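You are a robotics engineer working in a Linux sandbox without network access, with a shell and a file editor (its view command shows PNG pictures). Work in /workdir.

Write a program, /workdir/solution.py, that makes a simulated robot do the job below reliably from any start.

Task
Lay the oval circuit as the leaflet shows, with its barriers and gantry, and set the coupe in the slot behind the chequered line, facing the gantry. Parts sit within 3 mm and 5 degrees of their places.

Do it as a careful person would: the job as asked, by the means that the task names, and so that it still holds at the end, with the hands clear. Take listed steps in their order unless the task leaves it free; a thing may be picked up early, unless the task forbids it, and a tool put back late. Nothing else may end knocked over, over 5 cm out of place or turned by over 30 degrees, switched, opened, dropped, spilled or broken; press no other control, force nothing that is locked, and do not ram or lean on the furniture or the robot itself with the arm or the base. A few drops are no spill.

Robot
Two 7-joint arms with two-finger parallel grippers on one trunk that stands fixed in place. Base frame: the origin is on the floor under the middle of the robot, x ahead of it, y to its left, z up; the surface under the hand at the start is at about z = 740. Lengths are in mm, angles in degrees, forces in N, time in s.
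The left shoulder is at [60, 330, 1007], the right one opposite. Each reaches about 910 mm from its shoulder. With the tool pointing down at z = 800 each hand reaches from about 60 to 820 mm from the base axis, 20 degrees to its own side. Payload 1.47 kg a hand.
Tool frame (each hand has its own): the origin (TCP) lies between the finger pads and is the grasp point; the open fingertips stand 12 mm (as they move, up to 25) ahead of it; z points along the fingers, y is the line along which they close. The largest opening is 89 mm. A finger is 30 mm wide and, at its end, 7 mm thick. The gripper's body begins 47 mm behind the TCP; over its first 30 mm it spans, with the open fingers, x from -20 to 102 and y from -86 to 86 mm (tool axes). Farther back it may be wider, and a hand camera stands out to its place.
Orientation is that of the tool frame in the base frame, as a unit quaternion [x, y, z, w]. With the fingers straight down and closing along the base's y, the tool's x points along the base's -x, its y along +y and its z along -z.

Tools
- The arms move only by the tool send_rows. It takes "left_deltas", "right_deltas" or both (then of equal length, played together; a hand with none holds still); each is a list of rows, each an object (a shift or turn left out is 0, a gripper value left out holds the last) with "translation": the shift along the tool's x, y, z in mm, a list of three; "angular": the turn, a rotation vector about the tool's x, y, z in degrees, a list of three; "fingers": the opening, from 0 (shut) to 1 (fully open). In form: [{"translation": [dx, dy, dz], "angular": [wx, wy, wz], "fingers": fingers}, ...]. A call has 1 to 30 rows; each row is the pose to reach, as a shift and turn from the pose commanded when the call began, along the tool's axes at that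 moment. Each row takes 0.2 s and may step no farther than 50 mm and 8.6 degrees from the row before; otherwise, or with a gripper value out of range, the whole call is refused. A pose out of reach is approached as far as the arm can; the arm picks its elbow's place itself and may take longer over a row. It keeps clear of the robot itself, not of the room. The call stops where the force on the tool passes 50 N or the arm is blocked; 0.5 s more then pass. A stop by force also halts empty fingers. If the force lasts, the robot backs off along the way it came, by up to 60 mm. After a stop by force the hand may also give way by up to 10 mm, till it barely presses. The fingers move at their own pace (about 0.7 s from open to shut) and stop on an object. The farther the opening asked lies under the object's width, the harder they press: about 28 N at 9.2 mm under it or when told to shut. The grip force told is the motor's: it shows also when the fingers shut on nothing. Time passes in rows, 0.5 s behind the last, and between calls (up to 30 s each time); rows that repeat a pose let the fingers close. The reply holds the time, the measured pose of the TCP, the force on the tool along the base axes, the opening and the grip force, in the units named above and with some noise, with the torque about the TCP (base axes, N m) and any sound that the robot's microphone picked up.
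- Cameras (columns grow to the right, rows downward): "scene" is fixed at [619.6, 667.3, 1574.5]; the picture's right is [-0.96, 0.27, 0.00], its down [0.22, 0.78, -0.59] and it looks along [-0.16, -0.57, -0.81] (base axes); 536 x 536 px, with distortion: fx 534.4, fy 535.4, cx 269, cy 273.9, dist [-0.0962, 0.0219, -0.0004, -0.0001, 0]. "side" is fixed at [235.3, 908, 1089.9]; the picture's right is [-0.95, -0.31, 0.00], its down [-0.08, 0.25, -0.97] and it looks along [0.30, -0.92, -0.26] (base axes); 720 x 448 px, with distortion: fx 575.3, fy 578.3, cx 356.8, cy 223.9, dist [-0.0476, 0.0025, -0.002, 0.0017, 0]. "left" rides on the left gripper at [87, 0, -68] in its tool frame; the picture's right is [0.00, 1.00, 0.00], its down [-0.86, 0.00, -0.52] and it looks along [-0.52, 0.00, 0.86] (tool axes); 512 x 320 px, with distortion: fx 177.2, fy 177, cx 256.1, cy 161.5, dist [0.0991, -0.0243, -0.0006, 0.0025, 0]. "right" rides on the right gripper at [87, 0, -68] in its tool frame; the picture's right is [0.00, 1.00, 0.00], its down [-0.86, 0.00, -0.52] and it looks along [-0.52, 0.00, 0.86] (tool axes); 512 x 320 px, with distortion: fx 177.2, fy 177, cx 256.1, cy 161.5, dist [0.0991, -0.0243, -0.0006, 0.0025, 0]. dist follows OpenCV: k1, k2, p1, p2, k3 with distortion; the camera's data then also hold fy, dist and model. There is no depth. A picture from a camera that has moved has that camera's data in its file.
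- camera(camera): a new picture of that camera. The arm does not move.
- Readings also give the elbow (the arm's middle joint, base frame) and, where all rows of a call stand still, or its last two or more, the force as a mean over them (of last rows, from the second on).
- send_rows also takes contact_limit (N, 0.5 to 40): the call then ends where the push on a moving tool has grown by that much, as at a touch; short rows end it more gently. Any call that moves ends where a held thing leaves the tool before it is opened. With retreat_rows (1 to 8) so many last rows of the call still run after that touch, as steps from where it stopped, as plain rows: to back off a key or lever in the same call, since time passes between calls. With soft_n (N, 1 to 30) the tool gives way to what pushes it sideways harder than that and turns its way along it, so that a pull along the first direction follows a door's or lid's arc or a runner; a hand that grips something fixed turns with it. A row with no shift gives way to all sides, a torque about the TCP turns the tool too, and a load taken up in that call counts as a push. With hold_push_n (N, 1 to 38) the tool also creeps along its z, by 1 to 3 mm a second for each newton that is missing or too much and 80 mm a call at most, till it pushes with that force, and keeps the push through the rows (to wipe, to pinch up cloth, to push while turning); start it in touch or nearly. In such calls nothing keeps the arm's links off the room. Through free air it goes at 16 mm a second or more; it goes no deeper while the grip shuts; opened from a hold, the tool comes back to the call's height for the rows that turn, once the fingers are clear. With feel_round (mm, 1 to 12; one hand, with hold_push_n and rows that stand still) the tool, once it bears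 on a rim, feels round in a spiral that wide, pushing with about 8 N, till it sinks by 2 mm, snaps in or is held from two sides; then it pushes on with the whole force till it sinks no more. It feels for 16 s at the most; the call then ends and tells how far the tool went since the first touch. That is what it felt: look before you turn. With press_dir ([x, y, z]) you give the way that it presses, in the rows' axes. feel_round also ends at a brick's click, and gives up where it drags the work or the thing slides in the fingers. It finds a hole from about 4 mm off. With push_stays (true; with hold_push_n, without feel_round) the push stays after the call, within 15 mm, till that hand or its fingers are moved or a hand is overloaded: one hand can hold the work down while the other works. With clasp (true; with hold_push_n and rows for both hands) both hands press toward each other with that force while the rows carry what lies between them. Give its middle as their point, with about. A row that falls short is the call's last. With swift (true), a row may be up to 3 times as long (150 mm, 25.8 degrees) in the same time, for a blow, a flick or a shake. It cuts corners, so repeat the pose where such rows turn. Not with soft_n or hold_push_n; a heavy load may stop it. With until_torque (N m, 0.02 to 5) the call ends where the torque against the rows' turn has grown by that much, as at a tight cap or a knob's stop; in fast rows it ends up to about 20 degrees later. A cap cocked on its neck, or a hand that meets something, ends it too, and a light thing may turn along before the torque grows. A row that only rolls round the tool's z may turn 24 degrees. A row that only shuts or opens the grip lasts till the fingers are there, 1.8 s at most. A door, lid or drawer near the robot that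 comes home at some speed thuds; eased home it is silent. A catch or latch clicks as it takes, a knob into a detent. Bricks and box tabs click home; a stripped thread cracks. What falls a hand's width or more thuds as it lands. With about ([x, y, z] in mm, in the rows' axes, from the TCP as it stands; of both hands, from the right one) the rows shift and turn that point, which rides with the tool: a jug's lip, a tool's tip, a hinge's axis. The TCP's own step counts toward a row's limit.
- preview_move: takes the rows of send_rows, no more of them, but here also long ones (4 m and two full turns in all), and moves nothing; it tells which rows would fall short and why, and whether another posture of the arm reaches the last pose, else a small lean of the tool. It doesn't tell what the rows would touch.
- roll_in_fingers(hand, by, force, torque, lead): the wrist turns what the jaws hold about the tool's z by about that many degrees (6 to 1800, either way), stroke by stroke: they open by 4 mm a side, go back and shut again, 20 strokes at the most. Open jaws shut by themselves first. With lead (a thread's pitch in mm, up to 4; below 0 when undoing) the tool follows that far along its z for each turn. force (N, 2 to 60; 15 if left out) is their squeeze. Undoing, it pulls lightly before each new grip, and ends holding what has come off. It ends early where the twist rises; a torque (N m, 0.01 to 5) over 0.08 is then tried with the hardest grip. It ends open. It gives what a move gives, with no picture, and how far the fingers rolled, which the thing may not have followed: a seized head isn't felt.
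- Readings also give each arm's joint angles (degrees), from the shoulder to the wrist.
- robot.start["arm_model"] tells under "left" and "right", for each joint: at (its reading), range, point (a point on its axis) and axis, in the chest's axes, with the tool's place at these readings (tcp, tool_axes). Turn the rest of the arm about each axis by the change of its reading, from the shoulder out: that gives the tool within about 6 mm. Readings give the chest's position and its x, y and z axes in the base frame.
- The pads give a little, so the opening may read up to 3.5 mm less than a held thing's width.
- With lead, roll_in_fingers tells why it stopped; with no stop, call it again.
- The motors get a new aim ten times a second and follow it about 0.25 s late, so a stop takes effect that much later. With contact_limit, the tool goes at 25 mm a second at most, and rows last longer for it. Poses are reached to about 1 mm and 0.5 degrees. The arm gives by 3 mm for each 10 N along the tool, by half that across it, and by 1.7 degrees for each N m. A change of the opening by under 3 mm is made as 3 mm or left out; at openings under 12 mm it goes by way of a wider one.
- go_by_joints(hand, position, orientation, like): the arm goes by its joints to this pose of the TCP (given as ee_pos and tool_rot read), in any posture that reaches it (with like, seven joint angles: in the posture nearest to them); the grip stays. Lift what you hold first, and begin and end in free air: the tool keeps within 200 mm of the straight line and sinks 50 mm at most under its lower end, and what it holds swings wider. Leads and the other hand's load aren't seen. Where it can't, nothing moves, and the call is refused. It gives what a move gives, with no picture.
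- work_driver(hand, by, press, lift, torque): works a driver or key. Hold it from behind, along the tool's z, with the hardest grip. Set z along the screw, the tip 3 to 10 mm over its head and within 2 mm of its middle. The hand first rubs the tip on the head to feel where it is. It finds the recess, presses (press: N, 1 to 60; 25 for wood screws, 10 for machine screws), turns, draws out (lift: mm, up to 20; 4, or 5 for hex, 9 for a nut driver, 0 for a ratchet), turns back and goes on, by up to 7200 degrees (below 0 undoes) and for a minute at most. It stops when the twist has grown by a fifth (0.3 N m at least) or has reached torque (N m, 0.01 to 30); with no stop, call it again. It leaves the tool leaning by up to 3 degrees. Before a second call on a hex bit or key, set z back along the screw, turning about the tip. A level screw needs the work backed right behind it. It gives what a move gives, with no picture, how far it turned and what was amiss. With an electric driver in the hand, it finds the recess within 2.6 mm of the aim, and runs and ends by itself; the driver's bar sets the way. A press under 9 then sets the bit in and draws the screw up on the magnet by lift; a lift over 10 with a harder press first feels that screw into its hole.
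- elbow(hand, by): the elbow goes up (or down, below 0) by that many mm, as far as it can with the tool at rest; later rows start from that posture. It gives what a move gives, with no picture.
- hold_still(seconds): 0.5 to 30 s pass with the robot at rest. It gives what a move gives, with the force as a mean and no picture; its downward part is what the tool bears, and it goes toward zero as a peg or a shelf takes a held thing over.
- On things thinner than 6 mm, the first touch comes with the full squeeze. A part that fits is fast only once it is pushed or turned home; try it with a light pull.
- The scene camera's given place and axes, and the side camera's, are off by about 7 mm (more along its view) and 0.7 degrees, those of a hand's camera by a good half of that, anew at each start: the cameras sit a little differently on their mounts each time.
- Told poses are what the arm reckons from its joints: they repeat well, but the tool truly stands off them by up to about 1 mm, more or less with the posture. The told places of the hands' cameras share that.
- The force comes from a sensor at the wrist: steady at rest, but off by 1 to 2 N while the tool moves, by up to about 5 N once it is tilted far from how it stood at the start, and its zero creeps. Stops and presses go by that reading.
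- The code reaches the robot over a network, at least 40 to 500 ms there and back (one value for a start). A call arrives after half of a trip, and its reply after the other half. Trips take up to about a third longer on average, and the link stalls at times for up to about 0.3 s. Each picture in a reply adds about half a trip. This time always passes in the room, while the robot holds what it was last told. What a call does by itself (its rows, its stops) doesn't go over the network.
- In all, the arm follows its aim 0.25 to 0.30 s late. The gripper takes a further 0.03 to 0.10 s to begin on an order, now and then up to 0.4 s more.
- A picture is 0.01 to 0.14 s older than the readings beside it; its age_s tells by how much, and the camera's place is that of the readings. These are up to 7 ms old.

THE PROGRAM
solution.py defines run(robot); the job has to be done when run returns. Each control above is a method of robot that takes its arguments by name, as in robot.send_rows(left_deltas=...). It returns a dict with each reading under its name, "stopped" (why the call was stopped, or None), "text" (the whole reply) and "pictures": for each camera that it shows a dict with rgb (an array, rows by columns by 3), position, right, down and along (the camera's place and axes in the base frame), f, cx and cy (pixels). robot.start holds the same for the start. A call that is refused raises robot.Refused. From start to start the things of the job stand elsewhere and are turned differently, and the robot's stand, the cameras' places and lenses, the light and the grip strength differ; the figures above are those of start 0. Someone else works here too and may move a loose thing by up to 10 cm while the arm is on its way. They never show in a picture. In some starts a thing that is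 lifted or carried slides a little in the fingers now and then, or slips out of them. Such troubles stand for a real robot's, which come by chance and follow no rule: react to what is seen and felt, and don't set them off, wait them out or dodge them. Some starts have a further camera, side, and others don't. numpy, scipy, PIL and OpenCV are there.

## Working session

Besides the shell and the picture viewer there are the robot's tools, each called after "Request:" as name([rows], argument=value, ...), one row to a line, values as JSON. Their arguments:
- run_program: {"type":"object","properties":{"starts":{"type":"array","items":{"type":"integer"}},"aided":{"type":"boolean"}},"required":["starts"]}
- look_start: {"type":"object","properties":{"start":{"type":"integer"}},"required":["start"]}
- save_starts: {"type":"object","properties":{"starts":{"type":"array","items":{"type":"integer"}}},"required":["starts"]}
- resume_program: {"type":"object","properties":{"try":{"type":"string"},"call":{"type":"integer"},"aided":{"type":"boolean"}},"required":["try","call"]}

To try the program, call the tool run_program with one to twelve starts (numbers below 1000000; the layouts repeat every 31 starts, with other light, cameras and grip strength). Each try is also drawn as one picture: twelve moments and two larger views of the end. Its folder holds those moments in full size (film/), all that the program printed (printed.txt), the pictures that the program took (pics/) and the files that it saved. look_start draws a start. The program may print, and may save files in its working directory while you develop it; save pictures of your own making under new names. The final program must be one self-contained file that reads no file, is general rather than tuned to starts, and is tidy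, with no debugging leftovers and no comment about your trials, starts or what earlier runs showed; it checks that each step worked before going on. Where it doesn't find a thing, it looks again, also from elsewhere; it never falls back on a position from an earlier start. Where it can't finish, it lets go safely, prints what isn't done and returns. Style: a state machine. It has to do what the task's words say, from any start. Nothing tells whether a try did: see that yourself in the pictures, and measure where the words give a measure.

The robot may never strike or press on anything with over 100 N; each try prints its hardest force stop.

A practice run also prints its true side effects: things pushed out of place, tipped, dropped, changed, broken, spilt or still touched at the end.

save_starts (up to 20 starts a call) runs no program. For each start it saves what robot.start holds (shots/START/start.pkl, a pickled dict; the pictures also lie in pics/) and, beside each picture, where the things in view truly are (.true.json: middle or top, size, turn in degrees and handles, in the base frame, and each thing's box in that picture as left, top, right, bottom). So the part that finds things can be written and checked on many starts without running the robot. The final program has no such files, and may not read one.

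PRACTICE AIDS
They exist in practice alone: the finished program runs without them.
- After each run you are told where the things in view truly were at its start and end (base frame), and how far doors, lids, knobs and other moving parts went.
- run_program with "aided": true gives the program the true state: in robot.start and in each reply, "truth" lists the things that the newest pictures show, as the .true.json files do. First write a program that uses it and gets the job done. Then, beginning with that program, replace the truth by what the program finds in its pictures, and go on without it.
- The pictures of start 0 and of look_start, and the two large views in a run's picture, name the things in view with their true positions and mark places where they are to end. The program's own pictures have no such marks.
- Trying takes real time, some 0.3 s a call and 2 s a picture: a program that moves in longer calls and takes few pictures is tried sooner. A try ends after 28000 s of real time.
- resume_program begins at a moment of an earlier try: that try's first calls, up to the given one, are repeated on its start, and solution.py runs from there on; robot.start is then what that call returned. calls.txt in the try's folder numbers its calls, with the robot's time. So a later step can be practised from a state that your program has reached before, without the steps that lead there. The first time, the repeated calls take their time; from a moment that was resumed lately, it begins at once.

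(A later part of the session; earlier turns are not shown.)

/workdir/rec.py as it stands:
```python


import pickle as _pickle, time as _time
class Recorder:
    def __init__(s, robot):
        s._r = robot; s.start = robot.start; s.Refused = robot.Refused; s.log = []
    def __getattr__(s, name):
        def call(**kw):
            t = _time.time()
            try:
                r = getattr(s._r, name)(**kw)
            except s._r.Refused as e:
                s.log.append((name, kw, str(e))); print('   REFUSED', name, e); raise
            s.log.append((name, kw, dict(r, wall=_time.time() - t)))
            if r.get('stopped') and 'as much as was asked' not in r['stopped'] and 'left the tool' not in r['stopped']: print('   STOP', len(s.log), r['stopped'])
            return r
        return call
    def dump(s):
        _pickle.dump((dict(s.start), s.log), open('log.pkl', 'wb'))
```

Request:
run_program(starts=[14,15,16,17,18,19,20,21,22,23,24,26], aided=true)

```text
start 14: the program ran to its end; ended at 1058 s after 497 calls; force stops 0; side effects: none; picture: runs/018_start14/film.png
truly, at the start (base frame, mm): curved track piece middle [486.0, 53.0, 755.0], turned -64.0 degrees; crash barrier middle [681.0, -115.0, 754.0], turned -90.0 degrees; curved track piece middle [412.0, 422.0, 755.0], turned 96.0 degrees; crash barrier middle [674.0, 216.0, 754.0], turned 75.0 degrees; curved track piece middle [437.0, -268.0, 755.0], turned 59.0 degrees; crash barrier middle [681.0, -260.0, 754.0], turned -90.0 degrees; curved track piece middle [521.0, 389.0, 755.0], turned -90.0 degrees; crash barrier middle [680.0, 410.0, 754.0], turned -90.0 degrees; short track piece middle [544.0, 217.0, 751.0], turned 153.0 degrees; short track piece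 middle [519.0, -115.0, 751.0], turned -1.0 degrees; start gantry middle [611.0, 407.0, 774.0], turned -52.0 degrees; racing coupe middle [615.0, -291.0, 759.0], turned -90.0 degrees; circuit work board middle [540.0, 75.0, 745.0], turned -90.0 degrees; terminal track middle [632.0, 75.0, 758.0], turned -90.0 degrees; circuit leaflet middle [844.0, 55.0, 873.0], turned -84.0 degrees
truly, at the end (base frame, mm): curved track piece middle [584.0, -43.0, 755.0], turned 45.0 degrees; crash barrier middle [455.0, -64.0, 764.0], turned -45.0 degrees; curved track piece middle [583.0, 194.0, 755.0], turned 135.0 degrees; crash barrier middle [605.0, -65.0, 764.0], turned 45.0 degrees; curved track piece middle [478.0, -44.0, 755.0], turned -45.0 degrees; crash barrier middle [456.0, 215.0, 764.0], turned -135.0 degrees; curved track piece middle [477.0, 193.0, 755.0], turned -135.0 degrees; crash barrier middle [605.0, 216.0, 764.0], turned 135.0 degrees; short track piece middle [445.0, 108.0, 751.0], turned -90.0 degrees; short track piece middle [446.0, 42.0, 751.0], turned 90.0 degrees; start gantry middle [615.0, 30.0, 784.0], turned -90.0 degrees; racing coupe middle [615.0, 87.0, 764.0], turned -89.0 degrees
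A barrier slipped out of the fingers.
A barrier slipped out of the fingers.
A barrier slipped out of the fingers.
A gantry slipped out of the fingers.
A coupe slipped out of the fingers.
The circuit is laid and the coupe is in its slot.

start 15: the program ran to its end; ended at 926 s after 561 calls; force stops 0; side effects: none; picture: runs/018_start15/film.png
truly, at the start (base frame, mm): curved track piece middle [475.0, -391.0, 755.0], turned -90.0 degrees; crash barrier middle [711.0, -225.0, 754.0], turned -133.0 degrees; curved track piece middle [455.0, 311.0, 755.0], turned -90.0 degrees; crash barrier middle [730.0, 78.0, 754.0], turned -90.0 degrees; curved track piece middle [476.0, -138.0, 755.0], turned -158.0 degrees; crash barrier middle [728.0, -479.0, 754.0], turned -58.0 degrees; curved track piece middle [516.0, 105.0, 755.0], turned 133.0 degrees; crash barrier middle [735.0, 321.0, 754.0], turned -157.0 degrees; short track piece middle [749.0, 222.0, 751.0], turned -99.0 degrees; short track piece middle [574.0, -429.0, 751.0], turned -163.0 degrees; start gantry middle [665.0, 290.0, 774.0], turned 0.0 degrees; racing coupe middle [665.0, -441.0, 759.0], turned -90.0 degrees; circuit work board middle [590.0, -75.0, 745.0], turned -90.0 degrees; terminal track middle [682.0, -75.0, 758.0], turned -90.0 degrees
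truly, at the end (base frame, mm): curved track piece middle [528.0, -193.0, 755.0], turned -45.0 degrees; crash barrier middle [505.0, 66.0, 764.0], turned -134.0 degrees; curved track piece middle [526.0, 43.0, 755.0], turned -135.0 degrees; crash barrier middle [506.0, -214.0, 764.0], turned -44.0 degrees; curved track piece middle [633.0, 45.0, 755.0], turned 135.0 degrees; crash barrier middle [656.0, -213.0, 764.0], turned 45.0 degrees; curved track piece middle [635.0, -191.0, 755.0], turned 45.0 degrees; crash barrier middle [655.0, 66.0, 764.0], turned 136.0 degrees; short track piece middle [495.0, -42.0, 751.0], turned -90.0 degrees; short track piece middle [495.0, -107.0, 751.0], turned -89.0 degrees; start gantry middle [666.0, -120.0, 784.0], turned -90.0 degrees; racing coupe middle [665.0, -60.0, 764.0], turned -89.0 degrees
A short straight slipped out of the fingers.
Setback with a barrier: the fingers did not get hold of it
Setback with a barrier: the fingers did not get hold of it
Setback with a barrier: the fingers did not get hold of it
Setback with a barrier: the fingers did not get hold of it
Setback with a barrier: it did not go in
A barrier slipped out of the fingers.
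A barrier slipped out of the fingers.
A barrier slipped out of the fingers.
A gantry slipped out of the fingers.
A coupe slipped out of the fingers.
Setback with a coupe: the fingers did not get hold of it
Setback with a coupe: the fingers did not get hold of it
The circuit is laid and the coupe is in its slot.

start 16: the program ran to its end; ended at 804 s after 416 calls; force stops 0; side effects: none; picture: runs/018_start16/film.png
truly, at the start (base frame, mm): curved track piece middle [413.0, -451.0, 755.0], turned 44.0 degrees; crash barrier middle [681.0, -265.0, 754.0], turned -90.0 degrees; curved track piece middle [455.0, 246.0, 755.0], turned -17.0 degrees; crash barrier middle [680.0, 115.0, 754.0], turned -90.0 degrees; curved track piece middle [557.0, -333.0, 755.0], turned 86.0 degrees; crash barrier middle [693.0, -477.0, 754.0], turned -97.0 degrees; curved track piece middle [484.0, 34.0, 755.0], turned 91.0 degrees; crash barrier middle [674.0, 310.0, 754.0], turned -77.0 degrees; short track piece middle [581.0, 107.0, 751.0], turned -119.0 degrees; short track piece middle [398.0, -164.0, 751.0], turned 85.0 degrees; start gantry middle [615.0, 290.0, 774.0], turned 0.0 degrees; racing coupe middle [630.0, -502.0, 754.0], turned 62.0 degrees; circuit work board middle [540.0, -75.0, 745.0], turned -90.0 degrees; terminal track middle [632.0, -75.0, 758.0], turned -90.0 degrees; circuit leaflet middle [846.0, -1.0, 873.0], turned -90.0 degrees
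truly, at the end (base frame, mm): curved track piece middle [478.0, -194.0, 755.0], turned -45.0 degrees; crash barrier middle [605.0, -215.0, 764.0], turned 45.0 degrees; curved track piece middle [476.0, 43.0, 755.0], turned -135.0 degrees; crash barrier middle [455.0, 65.0, 764.0], turned -136.0 degrees; curved track piece middle [584.0, -193.0, 755.0], turned 45.0 degrees; crash barrier middle [455.0, -216.0, 764.0], turned -45.0 degrees; curved track piece middle [582.0, 44.0, 755.0], turned 135.0 degrees; crash barrier middle [605.0, 65.0, 764.0], turned 135.0 degrees; short track piece middle [445.0, -43.0, 751.0], turned -90.0 degrees; short track piece middle [445.0, -108.0, 751.0], turned 90.0 degrees; start gantry middle [615.0, -121.0, 784.0], turned -90.0 degrees; racing coupe middle [616.0, -64.0, 764.0], turned -90.0 degrees; circuit work board middle [540.0, -75.0, 745.0], turned -90.0 degrees
A gantry slipped out of the fingers.
A coupe slipped out of the fingers.
The circuit is laid and the coupe is in its slot.

start 17: the program ran to its end; ended at 1110 s after 589 calls; force stops 0; side effects: none; picture: runs/018_start17/film.png
truly, at the start (base frame, mm): curved track piece middle [495.0, -80.0, 755.0], turned 101.0 degrees; crash barrier middle [794.0, -127.0, 754.0], turned -162.0 degrees; curved track piece middle [491.0, 426.0, 755.0], turned -78.0 degrees; crash barrier middle [780.0, 315.0, 754.0], turned -90.0 degrees; curved track piece middle [558.0, -308.0, 755.0], turned -128.0 degrees; crash barrier middle [778.0, -272.0, 754.0], turned 83.0 degrees; curved track piece middle [621.0, 439.0, 755.0], turned -90.0 degrees; crash barrier middle [773.0, 474.0, 754.0], turned -64.0 degrees; short track piece middle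 [709.0, 266.0, 751.0], turned 23.0 degrees; short track piece middle [694.0, -27.0, 751.0], turned 123.0 degrees; start gantry middle [715.0, 490.0, 774.0], turned 0.0 degrees; racing coupe middle [715.0, -241.0, 759.0], turned -90.0 degrees; circuit work board middle [640.0, 125.0, 745.0], turned -90.0 degrees; terminal track middle [732.0, 125.0, 758.0], turned -90.0 degrees
truly, at the end (base frame, mm): curved track piece middle [684.0, 8.0, 755.0], turned 45.0 degrees; crash barrier middle [555.0, -15.0, 764.0], turned -44.0 degrees; curved track piece middle [577.0, 243.0, 755.0], turned -135.0 degrees; crash barrier middle [556.0, 265.0, 764.0], turned -135.0 degrees; curved track piece middle [577.0, 6.0, 755.0], turned -44.0 degrees; crash barrier middle [705.0, -14.0, 764.0], turned 46.0 degrees; curved track piece middle [683.0, 244.0, 755.0], turned 135.0 degrees; crash barrier middle [706.0, 266.0, 764.0], turned 134.0 degrees; short track piece middle [545.0, 92.0, 751.0], turned -90.0 degrees; short track piece middle [545.0, 158.0, 751.0], turned -90.0 degrees; start gantry middle [715.0, 80.0, 784.0], turned -90.0 degrees; racing coupe middle [715.0, 137.0, 764.0], turned -90.0 degrees
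A curve slipped out of the fingers.
A curve slipped out of the fingers.
A barrier slipped out of the fingers.
Setback with a barrier: the fingers did not get hold of it
Setback with a barrier: the fingers did not get hold of it
Setback with a barrier: the fingers did not get hold of it
Setback with a barrier: the fingers did not get hold of it
A barrier slipped out of the fingers.
A gantry slipped out of the fingers.
A gantry slipped out of the fingers.
A coupe slipped out of the fingers.
A coupe slipped out of the fingers.
The circuit is laid and the coupe is in its slot.

start 18: the program ran to its end; ended at 755 s after 492 calls; force stops 0; side effects: none; picture: runs/018_start18/film.png
truly, at the start (base frame, mm): curved track piece middle [340.0, -218.0, 755.0], turned -77.0 degrees; crash barrier middle [631.0, -215.0, 754.0], turned -90.0 degrees; curved track piece middle [364.0, 315.0, 755.0], turned -60.0 degrees; crash barrier middle [630.0, 165.0, 754.0], turned -90.0 degrees; curved track piece middle [471.0, -341.0, 755.0], turned -90.0 degrees; crash barrier middle [631.0, -360.0, 754.0], turned -90.0 degrees; curved track piece middle [437.0, -21.0, 755.0], turned 14.0 degrees; crash barrier middle [630.0, 310.0, 754.0], turned -90.0 degrees; short track piece middle [382.0, 139.0, 751.0], turned -123.0 degrees; short track piece middle [564.0, -207.0, 751.0], turned 13.0 degrees; start gantry middle [549.0, 294.0, 774.0], turned -167.0 degrees; racing coupe middle [562.0, -354.0, 759.0], turned -144.0 degrees; circuit work board middle [490.0, -25.0, 745.0], turned -90.0 degrees; terminal track middle [582.0, -25.0, 758.0], turned -90.0 degrees; circuit leaflet middle [791.0, 9.0, 873.0], turned -96.0 degrees
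truly, at the end (base frame, mm): curved track piece middle [428.0, -144.0, 755.0], turned -45.0 degrees; crash barrier middle [556.0, -164.0, 764.0], turned 45.0 degrees; curved track piece middle [533.0, 94.0, 755.0], turned 135.0 degrees; crash barrier middle [556.0, 115.0, 764.0], turned 135.0 degrees; curved track piece middle [427.0, 92.0, 755.0], turned -135.0 degrees; crash barrier middle [405.0, -166.0, 764.0], turned -45.0 degrees; curved track piece middle [534.0, -142.0, 755.0], turned 45.0 degrees; crash barrier middle [405.0, 115.0, 764.0], turned -135.0 degrees; short track piece middle [396.0, 6.0, 751.0], turned 90.0 degrees; short track piece middle [396.0, -58.0, 751.0], turned 90.0 degrees; start gantry middle [564.0, -70.0, 784.0], turned 90.0 degrees; racing coupe middle [565.0, -12.0, 764.0], turned -89.0 degrees
A barrier slipped out of the fingers.
A barrier slipped out of the fingers.
A gantry slipped out of the fingers.
A gantry slipped out of the fingers.
A gantry slipped out of the fingers.
A coupe slipped out of the fingers.
The circuit is laid and the coupe is in its slot.

start 19: the program ran to its end; ended at 969 s after 499 calls; force stops 0; side effects: none; picture: runs/018_start19/film.png
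truly, at the start (base frame, mm): curved track piece middle [475.0, -341.0, 755.0], turned -90.0 degrees; crash barrier middle [731.0, -215.0, 754.0], turned -90.0 degrees; curved track piece middle [518.0, 343.0, 755.0], turned -103.0 degrees; crash barrier middle [730.0, 165.0, 754.0], turned -90.0 degrees; curved track piece middle [571.0, -341.0, 755.0], turned -90.0 degrees; crash barrier middle [747.0, -412.0, 754.0], turned 115.0 degrees; curved track piece middle [522.0, 100.0, 755.0], turned 77.0 degrees; crash barrier middle [730.0, 310.0, 754.0], turned -90.0 degrees; short track piece middle [644.0, 257.0, 751.0], turned -63.0 degrees; short track piece middle [439.0, -185.0, 751.0], turned 62.0 degrees; start gantry middle [680.0, 360.0, 774.0], turned -21.0 degrees; racing coupe middle [665.0, -391.0, 759.0], turned -90.0 degrees; circuit work board middle [590.0, -25.0, 745.0], turned -90.0 degrees; terminal track middle [682.0, -25.0, 758.0], turned -90.0 degrees
truly, at the end (base frame, mm): curved track piece middle [526.0, 92.0, 755.0], turned -135.0 degrees; crash barrier middle [656.0, -164.0, 764.0], turned 45.0 degrees; curved track piece middle [632.0, 94.0, 755.0], turned 135.0 degrees; crash barrier middle [654.0, 115.0, 764.0], turned 135.0 degrees; curved track piece middle [528.0, -144.0, 755.0], turned -44.0 degrees; crash barrier middle [505.0, 114.0, 764.0], turned -135.0 degrees; curved track piece middle [634.0, -142.0, 755.0], turned 45.0 degrees; crash barrier middle [506.0, -165.0, 764.0], turned -44.0 degrees; short track piece middle [495.0, 7.0, 751.0], turned -90.0 degrees; short track piece middle [495.0, -58.0, 751.0], turned 90.0 degrees; start gantry middle [665.0, -71.0, 784.0], turned -90.0 degrees; racing coupe middle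 [665.0, -12.0, 764.0], turned -90.0 degrees
A barrier slipped out of the fingers.
A barrier slipped out of the fingers.
A barrier slipped out of the fingers.
Setback with a barrier: the fingers did not get hold of it
A gantry slipped out of the fingers.
A gantry slipped out of the fingers.
A coupe slipped out of the fingers.
The circuit is laid and the coupe is in its slot.

start 20: the program ran to its end; ended at 947 s after 525 calls; force stops 0; side effects: none; picture: runs/018_start20/film.png
truly, at the start (base frame, mm): curved track piece middle [345.0, -208.0, 755.0], turned -69.0 degrees; crash barrier middle [631.0, -115.0, 754.0], turned -90.0 degrees; curved track piece middle [361.0, 68.0, 755.0], turned 104.0 degrees; crash barrier middle [631.0, 265.0, 754.0], turned -90.0 degrees; curved track piece middle [471.0, -241.0, 755.0], turned -90.0 degrees; crash barrier middle [644.0, -290.0, 753.0], turned 140.0 degrees; curved track piece middle [402.0, 447.0, 755.0], turned -175.0 degrees; crash barrier middle [644.0, 451.0, 754.0], turned -153.0 degrees; short track piece middle [359.0, 290.0, 751.0], turned -149.0 degrees; short track piece middle [543.0, -103.0, 751.0], turned -148.0 degrees; start gantry middle [565.0, 440.0, 774.0], turned 0.0 degrees; racing coupe middle [565.0, -291.0, 759.0], turned -90.0 degrees; circuit work board middle [490.0, 75.0, 745.0], turned -90.0 degrees; terminal track middle [582.0, 75.0, 758.0], turned -90.0 degrees; circuit leaflet middle [789.0, 84.0, 873.0], turned -93.0 degrees
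truly, at the end (base frame, mm): curved track piece middle [427.0, -45.0, 755.0], turned -45.0 degrees; crash barrier middle [556.0, -65.0, 764.0], turned 45.0 degrees; curved track piece middle [534.0, -43.0, 755.0], turned 45.0 degrees; crash barrier middle [405.0, -67.0, 764.0], turned -45.0 degrees; curved track piece middle [427.0, 192.0, 755.0], turned -135.0 degrees; crash barrier middle [406.0, 214.0, 764.0], turned -135.0 degrees; curved track piece middle [533.0, 194.0, 755.0], turned 135.0 degrees; crash barrier middle [556.0, 215.0, 764.0], turned 135.0 degrees; short track piece middle [396.0, 107.0, 751.0], turned -90.0 degrees; short track piece middle [395.0, 41.0, 751.0], turned -90.0 degrees; start gantry middle [565.0, 29.0, 784.0], turned -90.0 degrees; racing coupe middle [565.0, 87.0, 764.0], turned -90.0 degrees
A gantry slipped out of the fingers.
A coupe slipped out of the fingers.
The circuit is laid and the coupe is in its slot.

start 21: the program ran to its end; ended at 784 s after 422 calls; force stops 0; side effects: none; picture: runs/018_start21/film.png
truly, at the start (base frame, mm): curved track piece middle [475.0, -241.0, 755.0], turned -90.0 degrees; crash barrier middle [731.0, -115.0, 754.0], turned -90.0 degrees; curved track piece middle [443.0, 472.0, 755.0], turned 98.0 degrees; crash barrier middle [730.0, 265.0, 754.0], turned -90.0 degrees; curved track piece middle [522.0, -32.0, 755.0], turned -74.0 degrees; crash barrier middle [731.0, -260.0, 754.0], turned -90.0 degrees; curved track piece middle [485.0, 272.0, 755.0], turned -54.0 degrees; crash barrier middle [730.0, 410.0, 754.0], turned -90.0 degrees; short track piece middle [645.0, 342.0, 751.0], turned -7.0 degrees; short track piece middle [565.0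, -277.0, 751.0], turned 100.0 degrees; start gantry middle [665.0, 440.0, 774.0], turned 0.0 degrees; racing coupe middle [665.0, -291.0, 759.0], turned -90.0 degrees; circuit work board middle [590.0, 75.0, 745.0], turned -90.0 degrees; terminal track middle [682.0, 75.0, 758.0], turned -90.0 degrees
truly, at the end (base frame, mm): curved track piece middle [527.0, -44.0, 755.0], turned -45.0 degrees; crash barrier middle [506.0, 216.0, 764.0], turned -135.0 degrees; curved track piece middle [527.0, 193.0, 755.0], turned -135.0 degrees; crash barrier middle [504.0, -65.0, 764.0], turned -45.0 degrees; curved track piece middle [634.0, -43.0, 755.0], turned 45.0 degrees; crash barrier middle [655.0, -64.0, 764.0], turned 45.0 degrees; curved track piece middle [634.0, 194.0, 755.0], turned 135.0 degrees; crash barrier middle [656.0, 215.0, 764.0], turned 135.0 degrees; short track piece middle [495.0, 107.0, 751.0], turned -90.0 degrees; short track piece middle [495.0, 42.0, 751.0], turned 90.0 degrees; start gantry middle [665.0, 29.0, 784.0], turned -90.0 degrees; racing coupe middle [666.0, 87.0, 764.0], turned -90.0 degrees
A barrier slipped out of the fingers.
A barrier slipped out of the fingers.
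A barrier slipped out of the fingers.
A barrier slid in the fingers; it is set down and gripped anew.
A gantry slipped out of the fingers.
The circuit is laid and the coupe is in its slot.

start 22: the program ran to its end; ended at 721 s after 450 calls; force stops 0; side effects: none; picture: runs/018_start22/film.png
truly, at the start (base frame, mm): curved track piece middle [563.0, -482.0, 755.0], turned 92.0 degrees; crash barrier middle [731.0, -265.0, 754.0], turned -90.0 degrees; curved track piece middle [475.0, 239.0, 755.0], turned -90.0 degrees; crash barrier middle [730.0, 115.0, 754.0], turned -90.0 degrees; curved track piece middle [520.0, -151.0, 755.0], turned 53.0 degrees; crash barrier middle [731.0, -410.0, 754.0], turned -90.0 degrees; curved track piece middle [571.0, 239.0, 755.0], turned -90.0 degrees; crash barrier middle [730.0, 260.0, 754.0], turned -90.0 degrees; short track piece middle [555.0, 91.0, 751.0], turned 15.0 degrees; short track piece middle [667.0, -269.0, 751.0], turned 72.0 degrees; start gantry middle [677.0, 248.0, 774.0], turned 175.0 degrees; racing coupe middle [665.0, -441.0, 759.0], turned -90.0 degrees; circuit work board middle [590.0, -75.0, 745.0], turned -90.0 degrees; terminal track middle [682.0, -75.0, 758.0], turned -90.0 degrees
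truly, at the end (base frame, mm): curved track piece middle [528.0, -193.0, 755.0], turned -45.0 degrees; crash barrier middle [656.0, -214.0, 764.0], turned 45.0 degrees; curved track piece middle [527.0, 43.0, 755.0], turned -135.0 degrees; crash barrier middle [656.0, 65.0, 764.0], turned 135.0 degrees; curved track piece middle [635.0, -192.0, 755.0], turned 45.0 degrees; crash barrier middle [506.0, -214.0, 764.0], turned -45.0 degrees; curved track piece middle [634.0, 44.0, 755.0], turned 135.0 degrees; crash barrier middle [506.0, 65.0, 764.0], turned -135.0 degrees; short track piece middle [495.0, -42.0, 751.0], turned 90.0 degrees; short track piece middle [495.0, -108.0, 751.0], turned -90.0 degrees; start gantry middle [665.0, -120.0, 784.0], turned 90.0 degrees; racing coupe middle [665.0, -62.0, 764.0], turned -90.0 degrees
Setback with a barrier: the fingers did not get hold of it
Setback with a barrier: the fingers did not get hold of it
Setback with a barrier: the fingers did not get hold of it
A barrier slipped out of the fingers.
A gantry slipped out of the fingers.
A coupe slipped out of the fingers.
The circuit is laid and the coupe is in its slot.

start 23: the program ran to its end; ended at 586 s after 377 calls; force stops 0; side effects: none; picture: runs/018_start23/film.png
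truly, at the start (base frame, mm): curved track piece middle [504.0, -464.0, 755.0], turned 82.0 degrees; crash barrier middle [781.0, -265.0, 754.0], turned -90.0 degrees; curved track piece middle [525.0, 239.0, 755.0], turned -90.0 degrees; crash barrier middle [762.0, 182.0, 754.0], turned 102.0 degrees; curved track piece middle [529.0, -179.0, 755.0], turned 78.0 degrees; crash barrier middle [781.0, -410.0, 754.0], turned -90.0 degrees; curved track piece middle [621.0, 239.0, 755.0], turned -90.0 degrees; crash barrier middle [783.0, 314.0, 754.0], turned 36.0 degrees; short track piece middle [586.0, 59.0, 751.0], turned 149.0 degrees; short track piece middle [688.0, -341.0, 751.0], turned -103.0 degrees; start gantry middle [715.0, 290.0, 774.0], turned 0.0 degrees; racing coupe middle [715.0, -441.0, 759.0], turned -90.0 degrees; circuit work board middle [640.0, -75.0, 745.0], turned -90.0 degrees; terminal track middle [732.0, -75.0, 758.0], turned -90.0 degrees
truly, at the end (base frame, mm): curved track piece middle [578.0, -194.0, 755.0], turned -45.0 degrees; crash barrier middle [706.0, -214.0, 764.0], turned 45.0 degrees; curved track piece middle [577.0, 43.0, 755.0], turned -135.0 degrees; crash barrier middle [706.0, 65.0, 764.0], turned 135.0 degrees; curved track piece middle [685.0, -192.0, 755.0], turned 45.0 degrees; crash barrier middle [556.0, -215.0, 764.0], turned -45.0 degrees; curved track piece middle [683.0, 44.0, 755.0], turned 135.0 degrees; crash barrier middle [556.0, 65.0, 764.0], turned -135.0 degrees; short track piece middle [546.0, -43.0, 751.0], turned 90.0 degrees; short track piece middle [545.0, -108.0, 751.0], turned -90.0 degrees; start gantry middle [715.0, -120.0, 784.0], turned 90.0 degrees; racing coupe middle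 [715.0, -63.0, 764.0], turned -89.0 degrees
A gantry slipped out of the fingers.
The circuit is laid and the coupe is in its slot.

start 24: the program ran to its end; ended at 806 s after 490 calls; force stops 0; side effects: none; picture: runs/018_start24/film.png
truly, at the start (base frame, mm): curved track piece middle [569.0, -283.0, 755.0], turned 49.0 degrees; crash barrier middle [782.0, -138.0, 754.0], turned -87.0 degrees; curved track piece middle [554.0, 487.0, 755.0], turned 117.0 degrees; crash barrier middle [780.0, 265.0, 754.0], turned -90.0 degrees; curved track piece middle [545.0, -25.0, 755.0], turned -111.0 degrees; crash barrier middle [781.0, -260.0, 754.0], turned -90.0 degrees; curved track piece middle [589.0, 145.0, 755.0], turned -2.0 degrees; crash barrier middle [778.0, 421.0, 754.0], turned -79.0 degrees; short track piece middle [694.0, 238.0, 751.0], turned -159.0 degrees; short track piece middle [715.0, -180.0, 751.0], turned -90.0 degrees; start gantry middle [704.0, 401.0, 774.0], turned 101.0 degrees; racing coupe middle [715.0, -291.0, 759.0], turned -90.0 degrees; circuit work board middle [640.0, 75.0, 745.0], turned -90.0 degrees; terminal track middle [732.0, 75.0, 758.0], turned -90.0 degrees
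truly, at the end (base frame, mm): curved track piece middle [578.0, -43.0, 755.0], turned -45.0 degrees; crash barrier middle [557.0, -64.0, 764.0], turned -45.0 degrees; curved track piece middle [577.0, 193.0, 755.0], turned -135.0 degrees; crash barrier middle [706.0, 215.0, 764.0], turned 135.0 degrees; curved track piece middle [685.0, -42.0, 755.0], turned 45.0 degrees; crash barrier middle [706.0, -64.0, 764.0], turned 45.0 degrees; curved track piece middle [683.0, 194.0, 755.0], turned 135.0 degrees; crash barrier middle [555.0, 216.0, 764.0], turned -134.0 degrees; short track piece middle [545.0, 107.0, 751.0], turned -90.0 degrees; short track piece middle [546.0, 43.0, 751.0], turned -90.0 degrees; start gantry middle [715.0, 29.0, 784.0], turned 90.0 degrees; racing coupe middle [715.0, 88.0, 764.0], turned -89.0 degrees
A barrier slipped out of the fingers.
Setback with a barrier: it did not go in
A barrier slipped out of the fingers.
A barrier slipped out of the fingers.
A gantry slipped out of the fingers.
A coupe slipped out of the fingers.
The circuit is laid and the coupe is in its slot.

start 26: the program ran to its end; ended at 729 s after 466 calls; force stops 0; side effects: none; picture: runs/018_start26/film.png
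truly, at the start (base frame, mm): curved track piece middle [445.0, 6.0, 755.0], turned 78.0 degrees; crash barrier middle [731.0, -65.0, 754.0], turned -90.0 degrees; curved track piece middle [485.0, 244.0, 755.0], turned -2.0 degrees; crash barrier middle [731.0, 315.0, 754.0], turned -90.0 degrees; curved track piece middle [511.0, -303.0, 755.0], turned 95.0 degrees; crash barrier middle [731.0, -210.0, 754.0], turned -90.0 degrees; curved track piece middle [505.0, 395.0, 755.0], turned 57.0 degrees; crash barrier middle [731.0, 460.0, 754.0], turned -90.0 degrees; short track piece middle [660.0, 296.0, 751.0], turned -73.0 degrees; short track piece middle [553.0, 55.0, 751.0], turned 93.0 degrees; start gantry middle [675.0, 411.0, 774.0], turned -177.0 degrees; racing coupe middle [651.0, -222.0, 759.0], turned 88.0 degrees; circuit work board middle [590.0, 125.0, 745.0], turned -90.0 degrees; terminal track middle [682.0, 125.0, 758.0], turned -90.0 degrees; circuit leaflet middle [906.0, 91.0, 873.0], turned -98.0 degrees
truly, at the end (base frame, mm): curved track piece middle [634.0, 7.0, 755.0], turned 45.0 degrees; crash barrier middle [505.0, -15.0, 764.0], turned -45.0 degrees; curved track piece middle [633.0, 244.0, 755.0], turned 135.0 degrees; crash barrier middle [505.0, 265.0, 764.0], turned -135.0 degrees; curved track piece middle [528.0, 6.0, 755.0], turned -45.0 degrees; crash barrier middle [655.0, -15.0, 764.0], turned 45.0 degrees; curved track piece middle [526.0, 242.0, 755.0], turned -135.0 degrees; crash barrier middle [656.0, 264.0, 764.0], turned 135.0 degrees; short track piece middle [495.0, 92.0, 751.0], turned 90.0 degrees; short track piece middle [495.0, 157.0, 751.0], turned 90.0 degrees; start gantry middle [665.0, 79.0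, 784.0], turned -90.0 degrees; racing coupe middle [665.0, 137.0, 764.0], turned -89.0 degrees
A barrier slipped out of the fingers.
A gantry slipped out of the fingers.
A coupe slipped out of the fingers.
The circuit is laid and the coupe is in its slot.
```

```bash
cd /workdir && ls && wc -l src/*.py && cat mk.sh && cat sm.py
```

```text
an1.py
base2.py
base_explore.py
build.sh
cal.py
cal5.pkl
cal7.pkl
cal7.py
core.py
d1.py
dev.py
dv.py
e.py
ed1.py
ex1.py
ex2.py
ex3.py
ex4.py
ex5.py
ex6.py
ex7.py
geo.py
h1.pkl
h1.py
hold
kin.py
l1.py
leaf.py
m1.py
m2.py
m3.py
mk.sh
mont.py
off.py
p1.py
p2.py
p3.py
pics
q1.py
q2.py
q3.py
q4.py
q5.py
rec.py
rp.py
rr.py
ruler.py
runs
shots
sm.py
solution.py
src
src_old1
src_old2
start0
survey.pkl
t1.py
t2.py
t3.py
t4.py
t5.py
tab.py
tr.sh
ts.sh
tt.py
tune.py
v
   72 src/a_geometry.py
  219 src/b_models.py
  190 src/c_vision.py
  138 src/d_mat.py
  197 src/e_finding.py
  258 src/f_arm.py
  364 src/g_planning.py
  532 src/h_job.py
 1970 total
#!/bin/bash
cd /workdir; ./build.sh; cat core.py rec.py dev.py $1 > solution.py; python -c "import ast;ast.parse(open('solution.py').read())"
"""summary of runs: python sm.py 014"""
import sys,glob,pickle,re,numpy as np
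IDEAL={'curved track piece':[(43,-118,755,45),(43,118,755,135),(-63,-118,755,-45),(-63,118,755,-135)],
'short track piece':[(-95,-32.5,751,90),(-95,32.5,751,90)],
'crash barrier':[(65.4,-140.4,764,45),(65.4,140.4,764,135),(-85.4,-140.4,764,-45),(-85.4,140.4,764,-135)],
'start gantry':[(75,-46,784,-90)],'racing coupe':[(75,12.8,764,-90)],'terminal track':[(92,0,758,-90)]}
def end_state(log,start):
    board=None
    for r in [start]+[r for _,_,r in log if isinstance(r,dict)]:
        for t in r.get('truth') or []:
            if t['name']=='circuit work board': board=t['centre']
        if board: break
    if not board: return 'no truth'
    T=[t for n,kw,r in [e for e in log if e[0]=='camera'][-6:] for t in r['truth']]
    out=[]
    for name,pl in IDEAL.items():
        for x,y,z,yaw in pl:
            c=[t for t in T if t['name']==name][::-1]
            if not c: out.append((99,name)); continue
            t=min(c,key=lambda t:round(np.hypot(t['centre'][0]-board[0]-x,t['centre'][1]-board[1]-y)/20))
            d=np.linalg.norm(np.array(t['centre'])-[board[0]+x,board[1]+y,z]); m=180 if name in('short track piece','start gantry') else 360
            a=abs((t['yaw']-yaw+m/2)%m-m/2)
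            out.append((max(d,a*0.6,t['tilt']*1.0),'%s d%.1f a%.0f t%s'%(name.split()[0]+name.split()[1][:2],d,a,t['tilt'])))
    out.sort(reverse=True)
    return ('OK  ' if out[0][0]<2.5 else 'BAD ')+'; '.join(o[1] for o in out[:2])
for d in sorted(glob.glob('runs/%s_start*'%sys.argv[1]),key=lambda d:int(d.split('start')[1])):
    try: start,log=pickle.load(open(d+'/log.pkl','rb')); tr=open(d+'/trace.txt').read()
    except Exception as e: print(d,e); continue
    c=lambda p:len(re.findall(p,tr))
    print(d.split('start')[1],'calls',len(log),'appr',c('== '),'pecks',c('peck '),'slip',c('recover'),'lose',c('LOSE'),'setb',c('SETBACK'),'retry',c(' retry'),'divert',c(' divert'),'amiss',c('AMISS'),'|',end_state(log,start))
```

```bash
cd /workdir && python sm.py 018 2>&1 | head -150
```

```text
14 calls 497 appr 22 pecks 15 slip 5 lose 6 setb 0 retry 0 divert 0 amiss 0 | OK  crashba d1.5 a0 t0; crashba d1.5 a0 t0
15 calls 561 appr 26 pecks 21 slip 6 lose 6 setb 7 retry 2 divert 1 amiss 0 | BAD curvedtr d2.8 a0 t0; crashba d2.5 a0 t0
16 calls 416 appr 18 pecks 13 slip 2 lose 3 setb 0 retry 0 divert 0 amiss 0 | OK  racingco d2.1 a0 t0; curvedtr d1.4 a0 t0
17 calls 589 appr 31 pecks 15 slip 8 lose 9 setb 4 retry 0 divert 0 amiss 0 | OK  crashba d1.5 a1 t0; crashba d1.5 a0 t0
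18 calls 492 appr 23 pecks 14 slip 6 lose 7 setb 0 retry 0 divert 0 amiss 0 | OK  shorttr d1.8 a0 t0; crashba d1.5 a0 t0
19 calls 499 appr 24 pecks 14 slip 6 lose 8 setb 1 retry 0 divert 0 amiss 0 | OK  crashba d1.5 a0 t0; crashba d1.5 a0 t0
20 calls 525 appr 23 pecks 15 slip 2 lose 4 setb 0 retry 0 divert 0 amiss 0 | OK  curvedtr d2.0 a0 t0; crashba d2.0 a0 t0
21 calls 422 appr 18 pecks 13 slip 4 lose 5 setb 0 retry 0 divert 2 amiss 0 | OK  crashba d1.5 a0 t0; crashba d1.5 a0 t0
22 calls 450 appr 22 pecks 14 slip 3 lose 4 setb 3 retry 0 divert 0 amiss 0 | OK  curvedtr d2.2 a0 t0; crashba d2.0 a0 t0
23 calls 377 appr 16 pecks 16 slip 1 lose 2 setb 0 retry 0 divert 0 amiss 0 | OK  curvedtr d2.2 a0 t0; crashba d1.5 a0 t0
24 calls 490 appr 20 pecks 16 slip 5 lose 5 setb 1 retry 2 divert 1 amiss 0 | BAD crashba d2.8 a0 t0; curvedtr d2.2 a0 t0
26 calls 466 appr 20 pecks 16 slip 3 lose 4 setb 0 retry 0 divert 0 amiss 0 | OK  crashba d1.5 a0 t0; curvedtr d1.4 a0 t0
```

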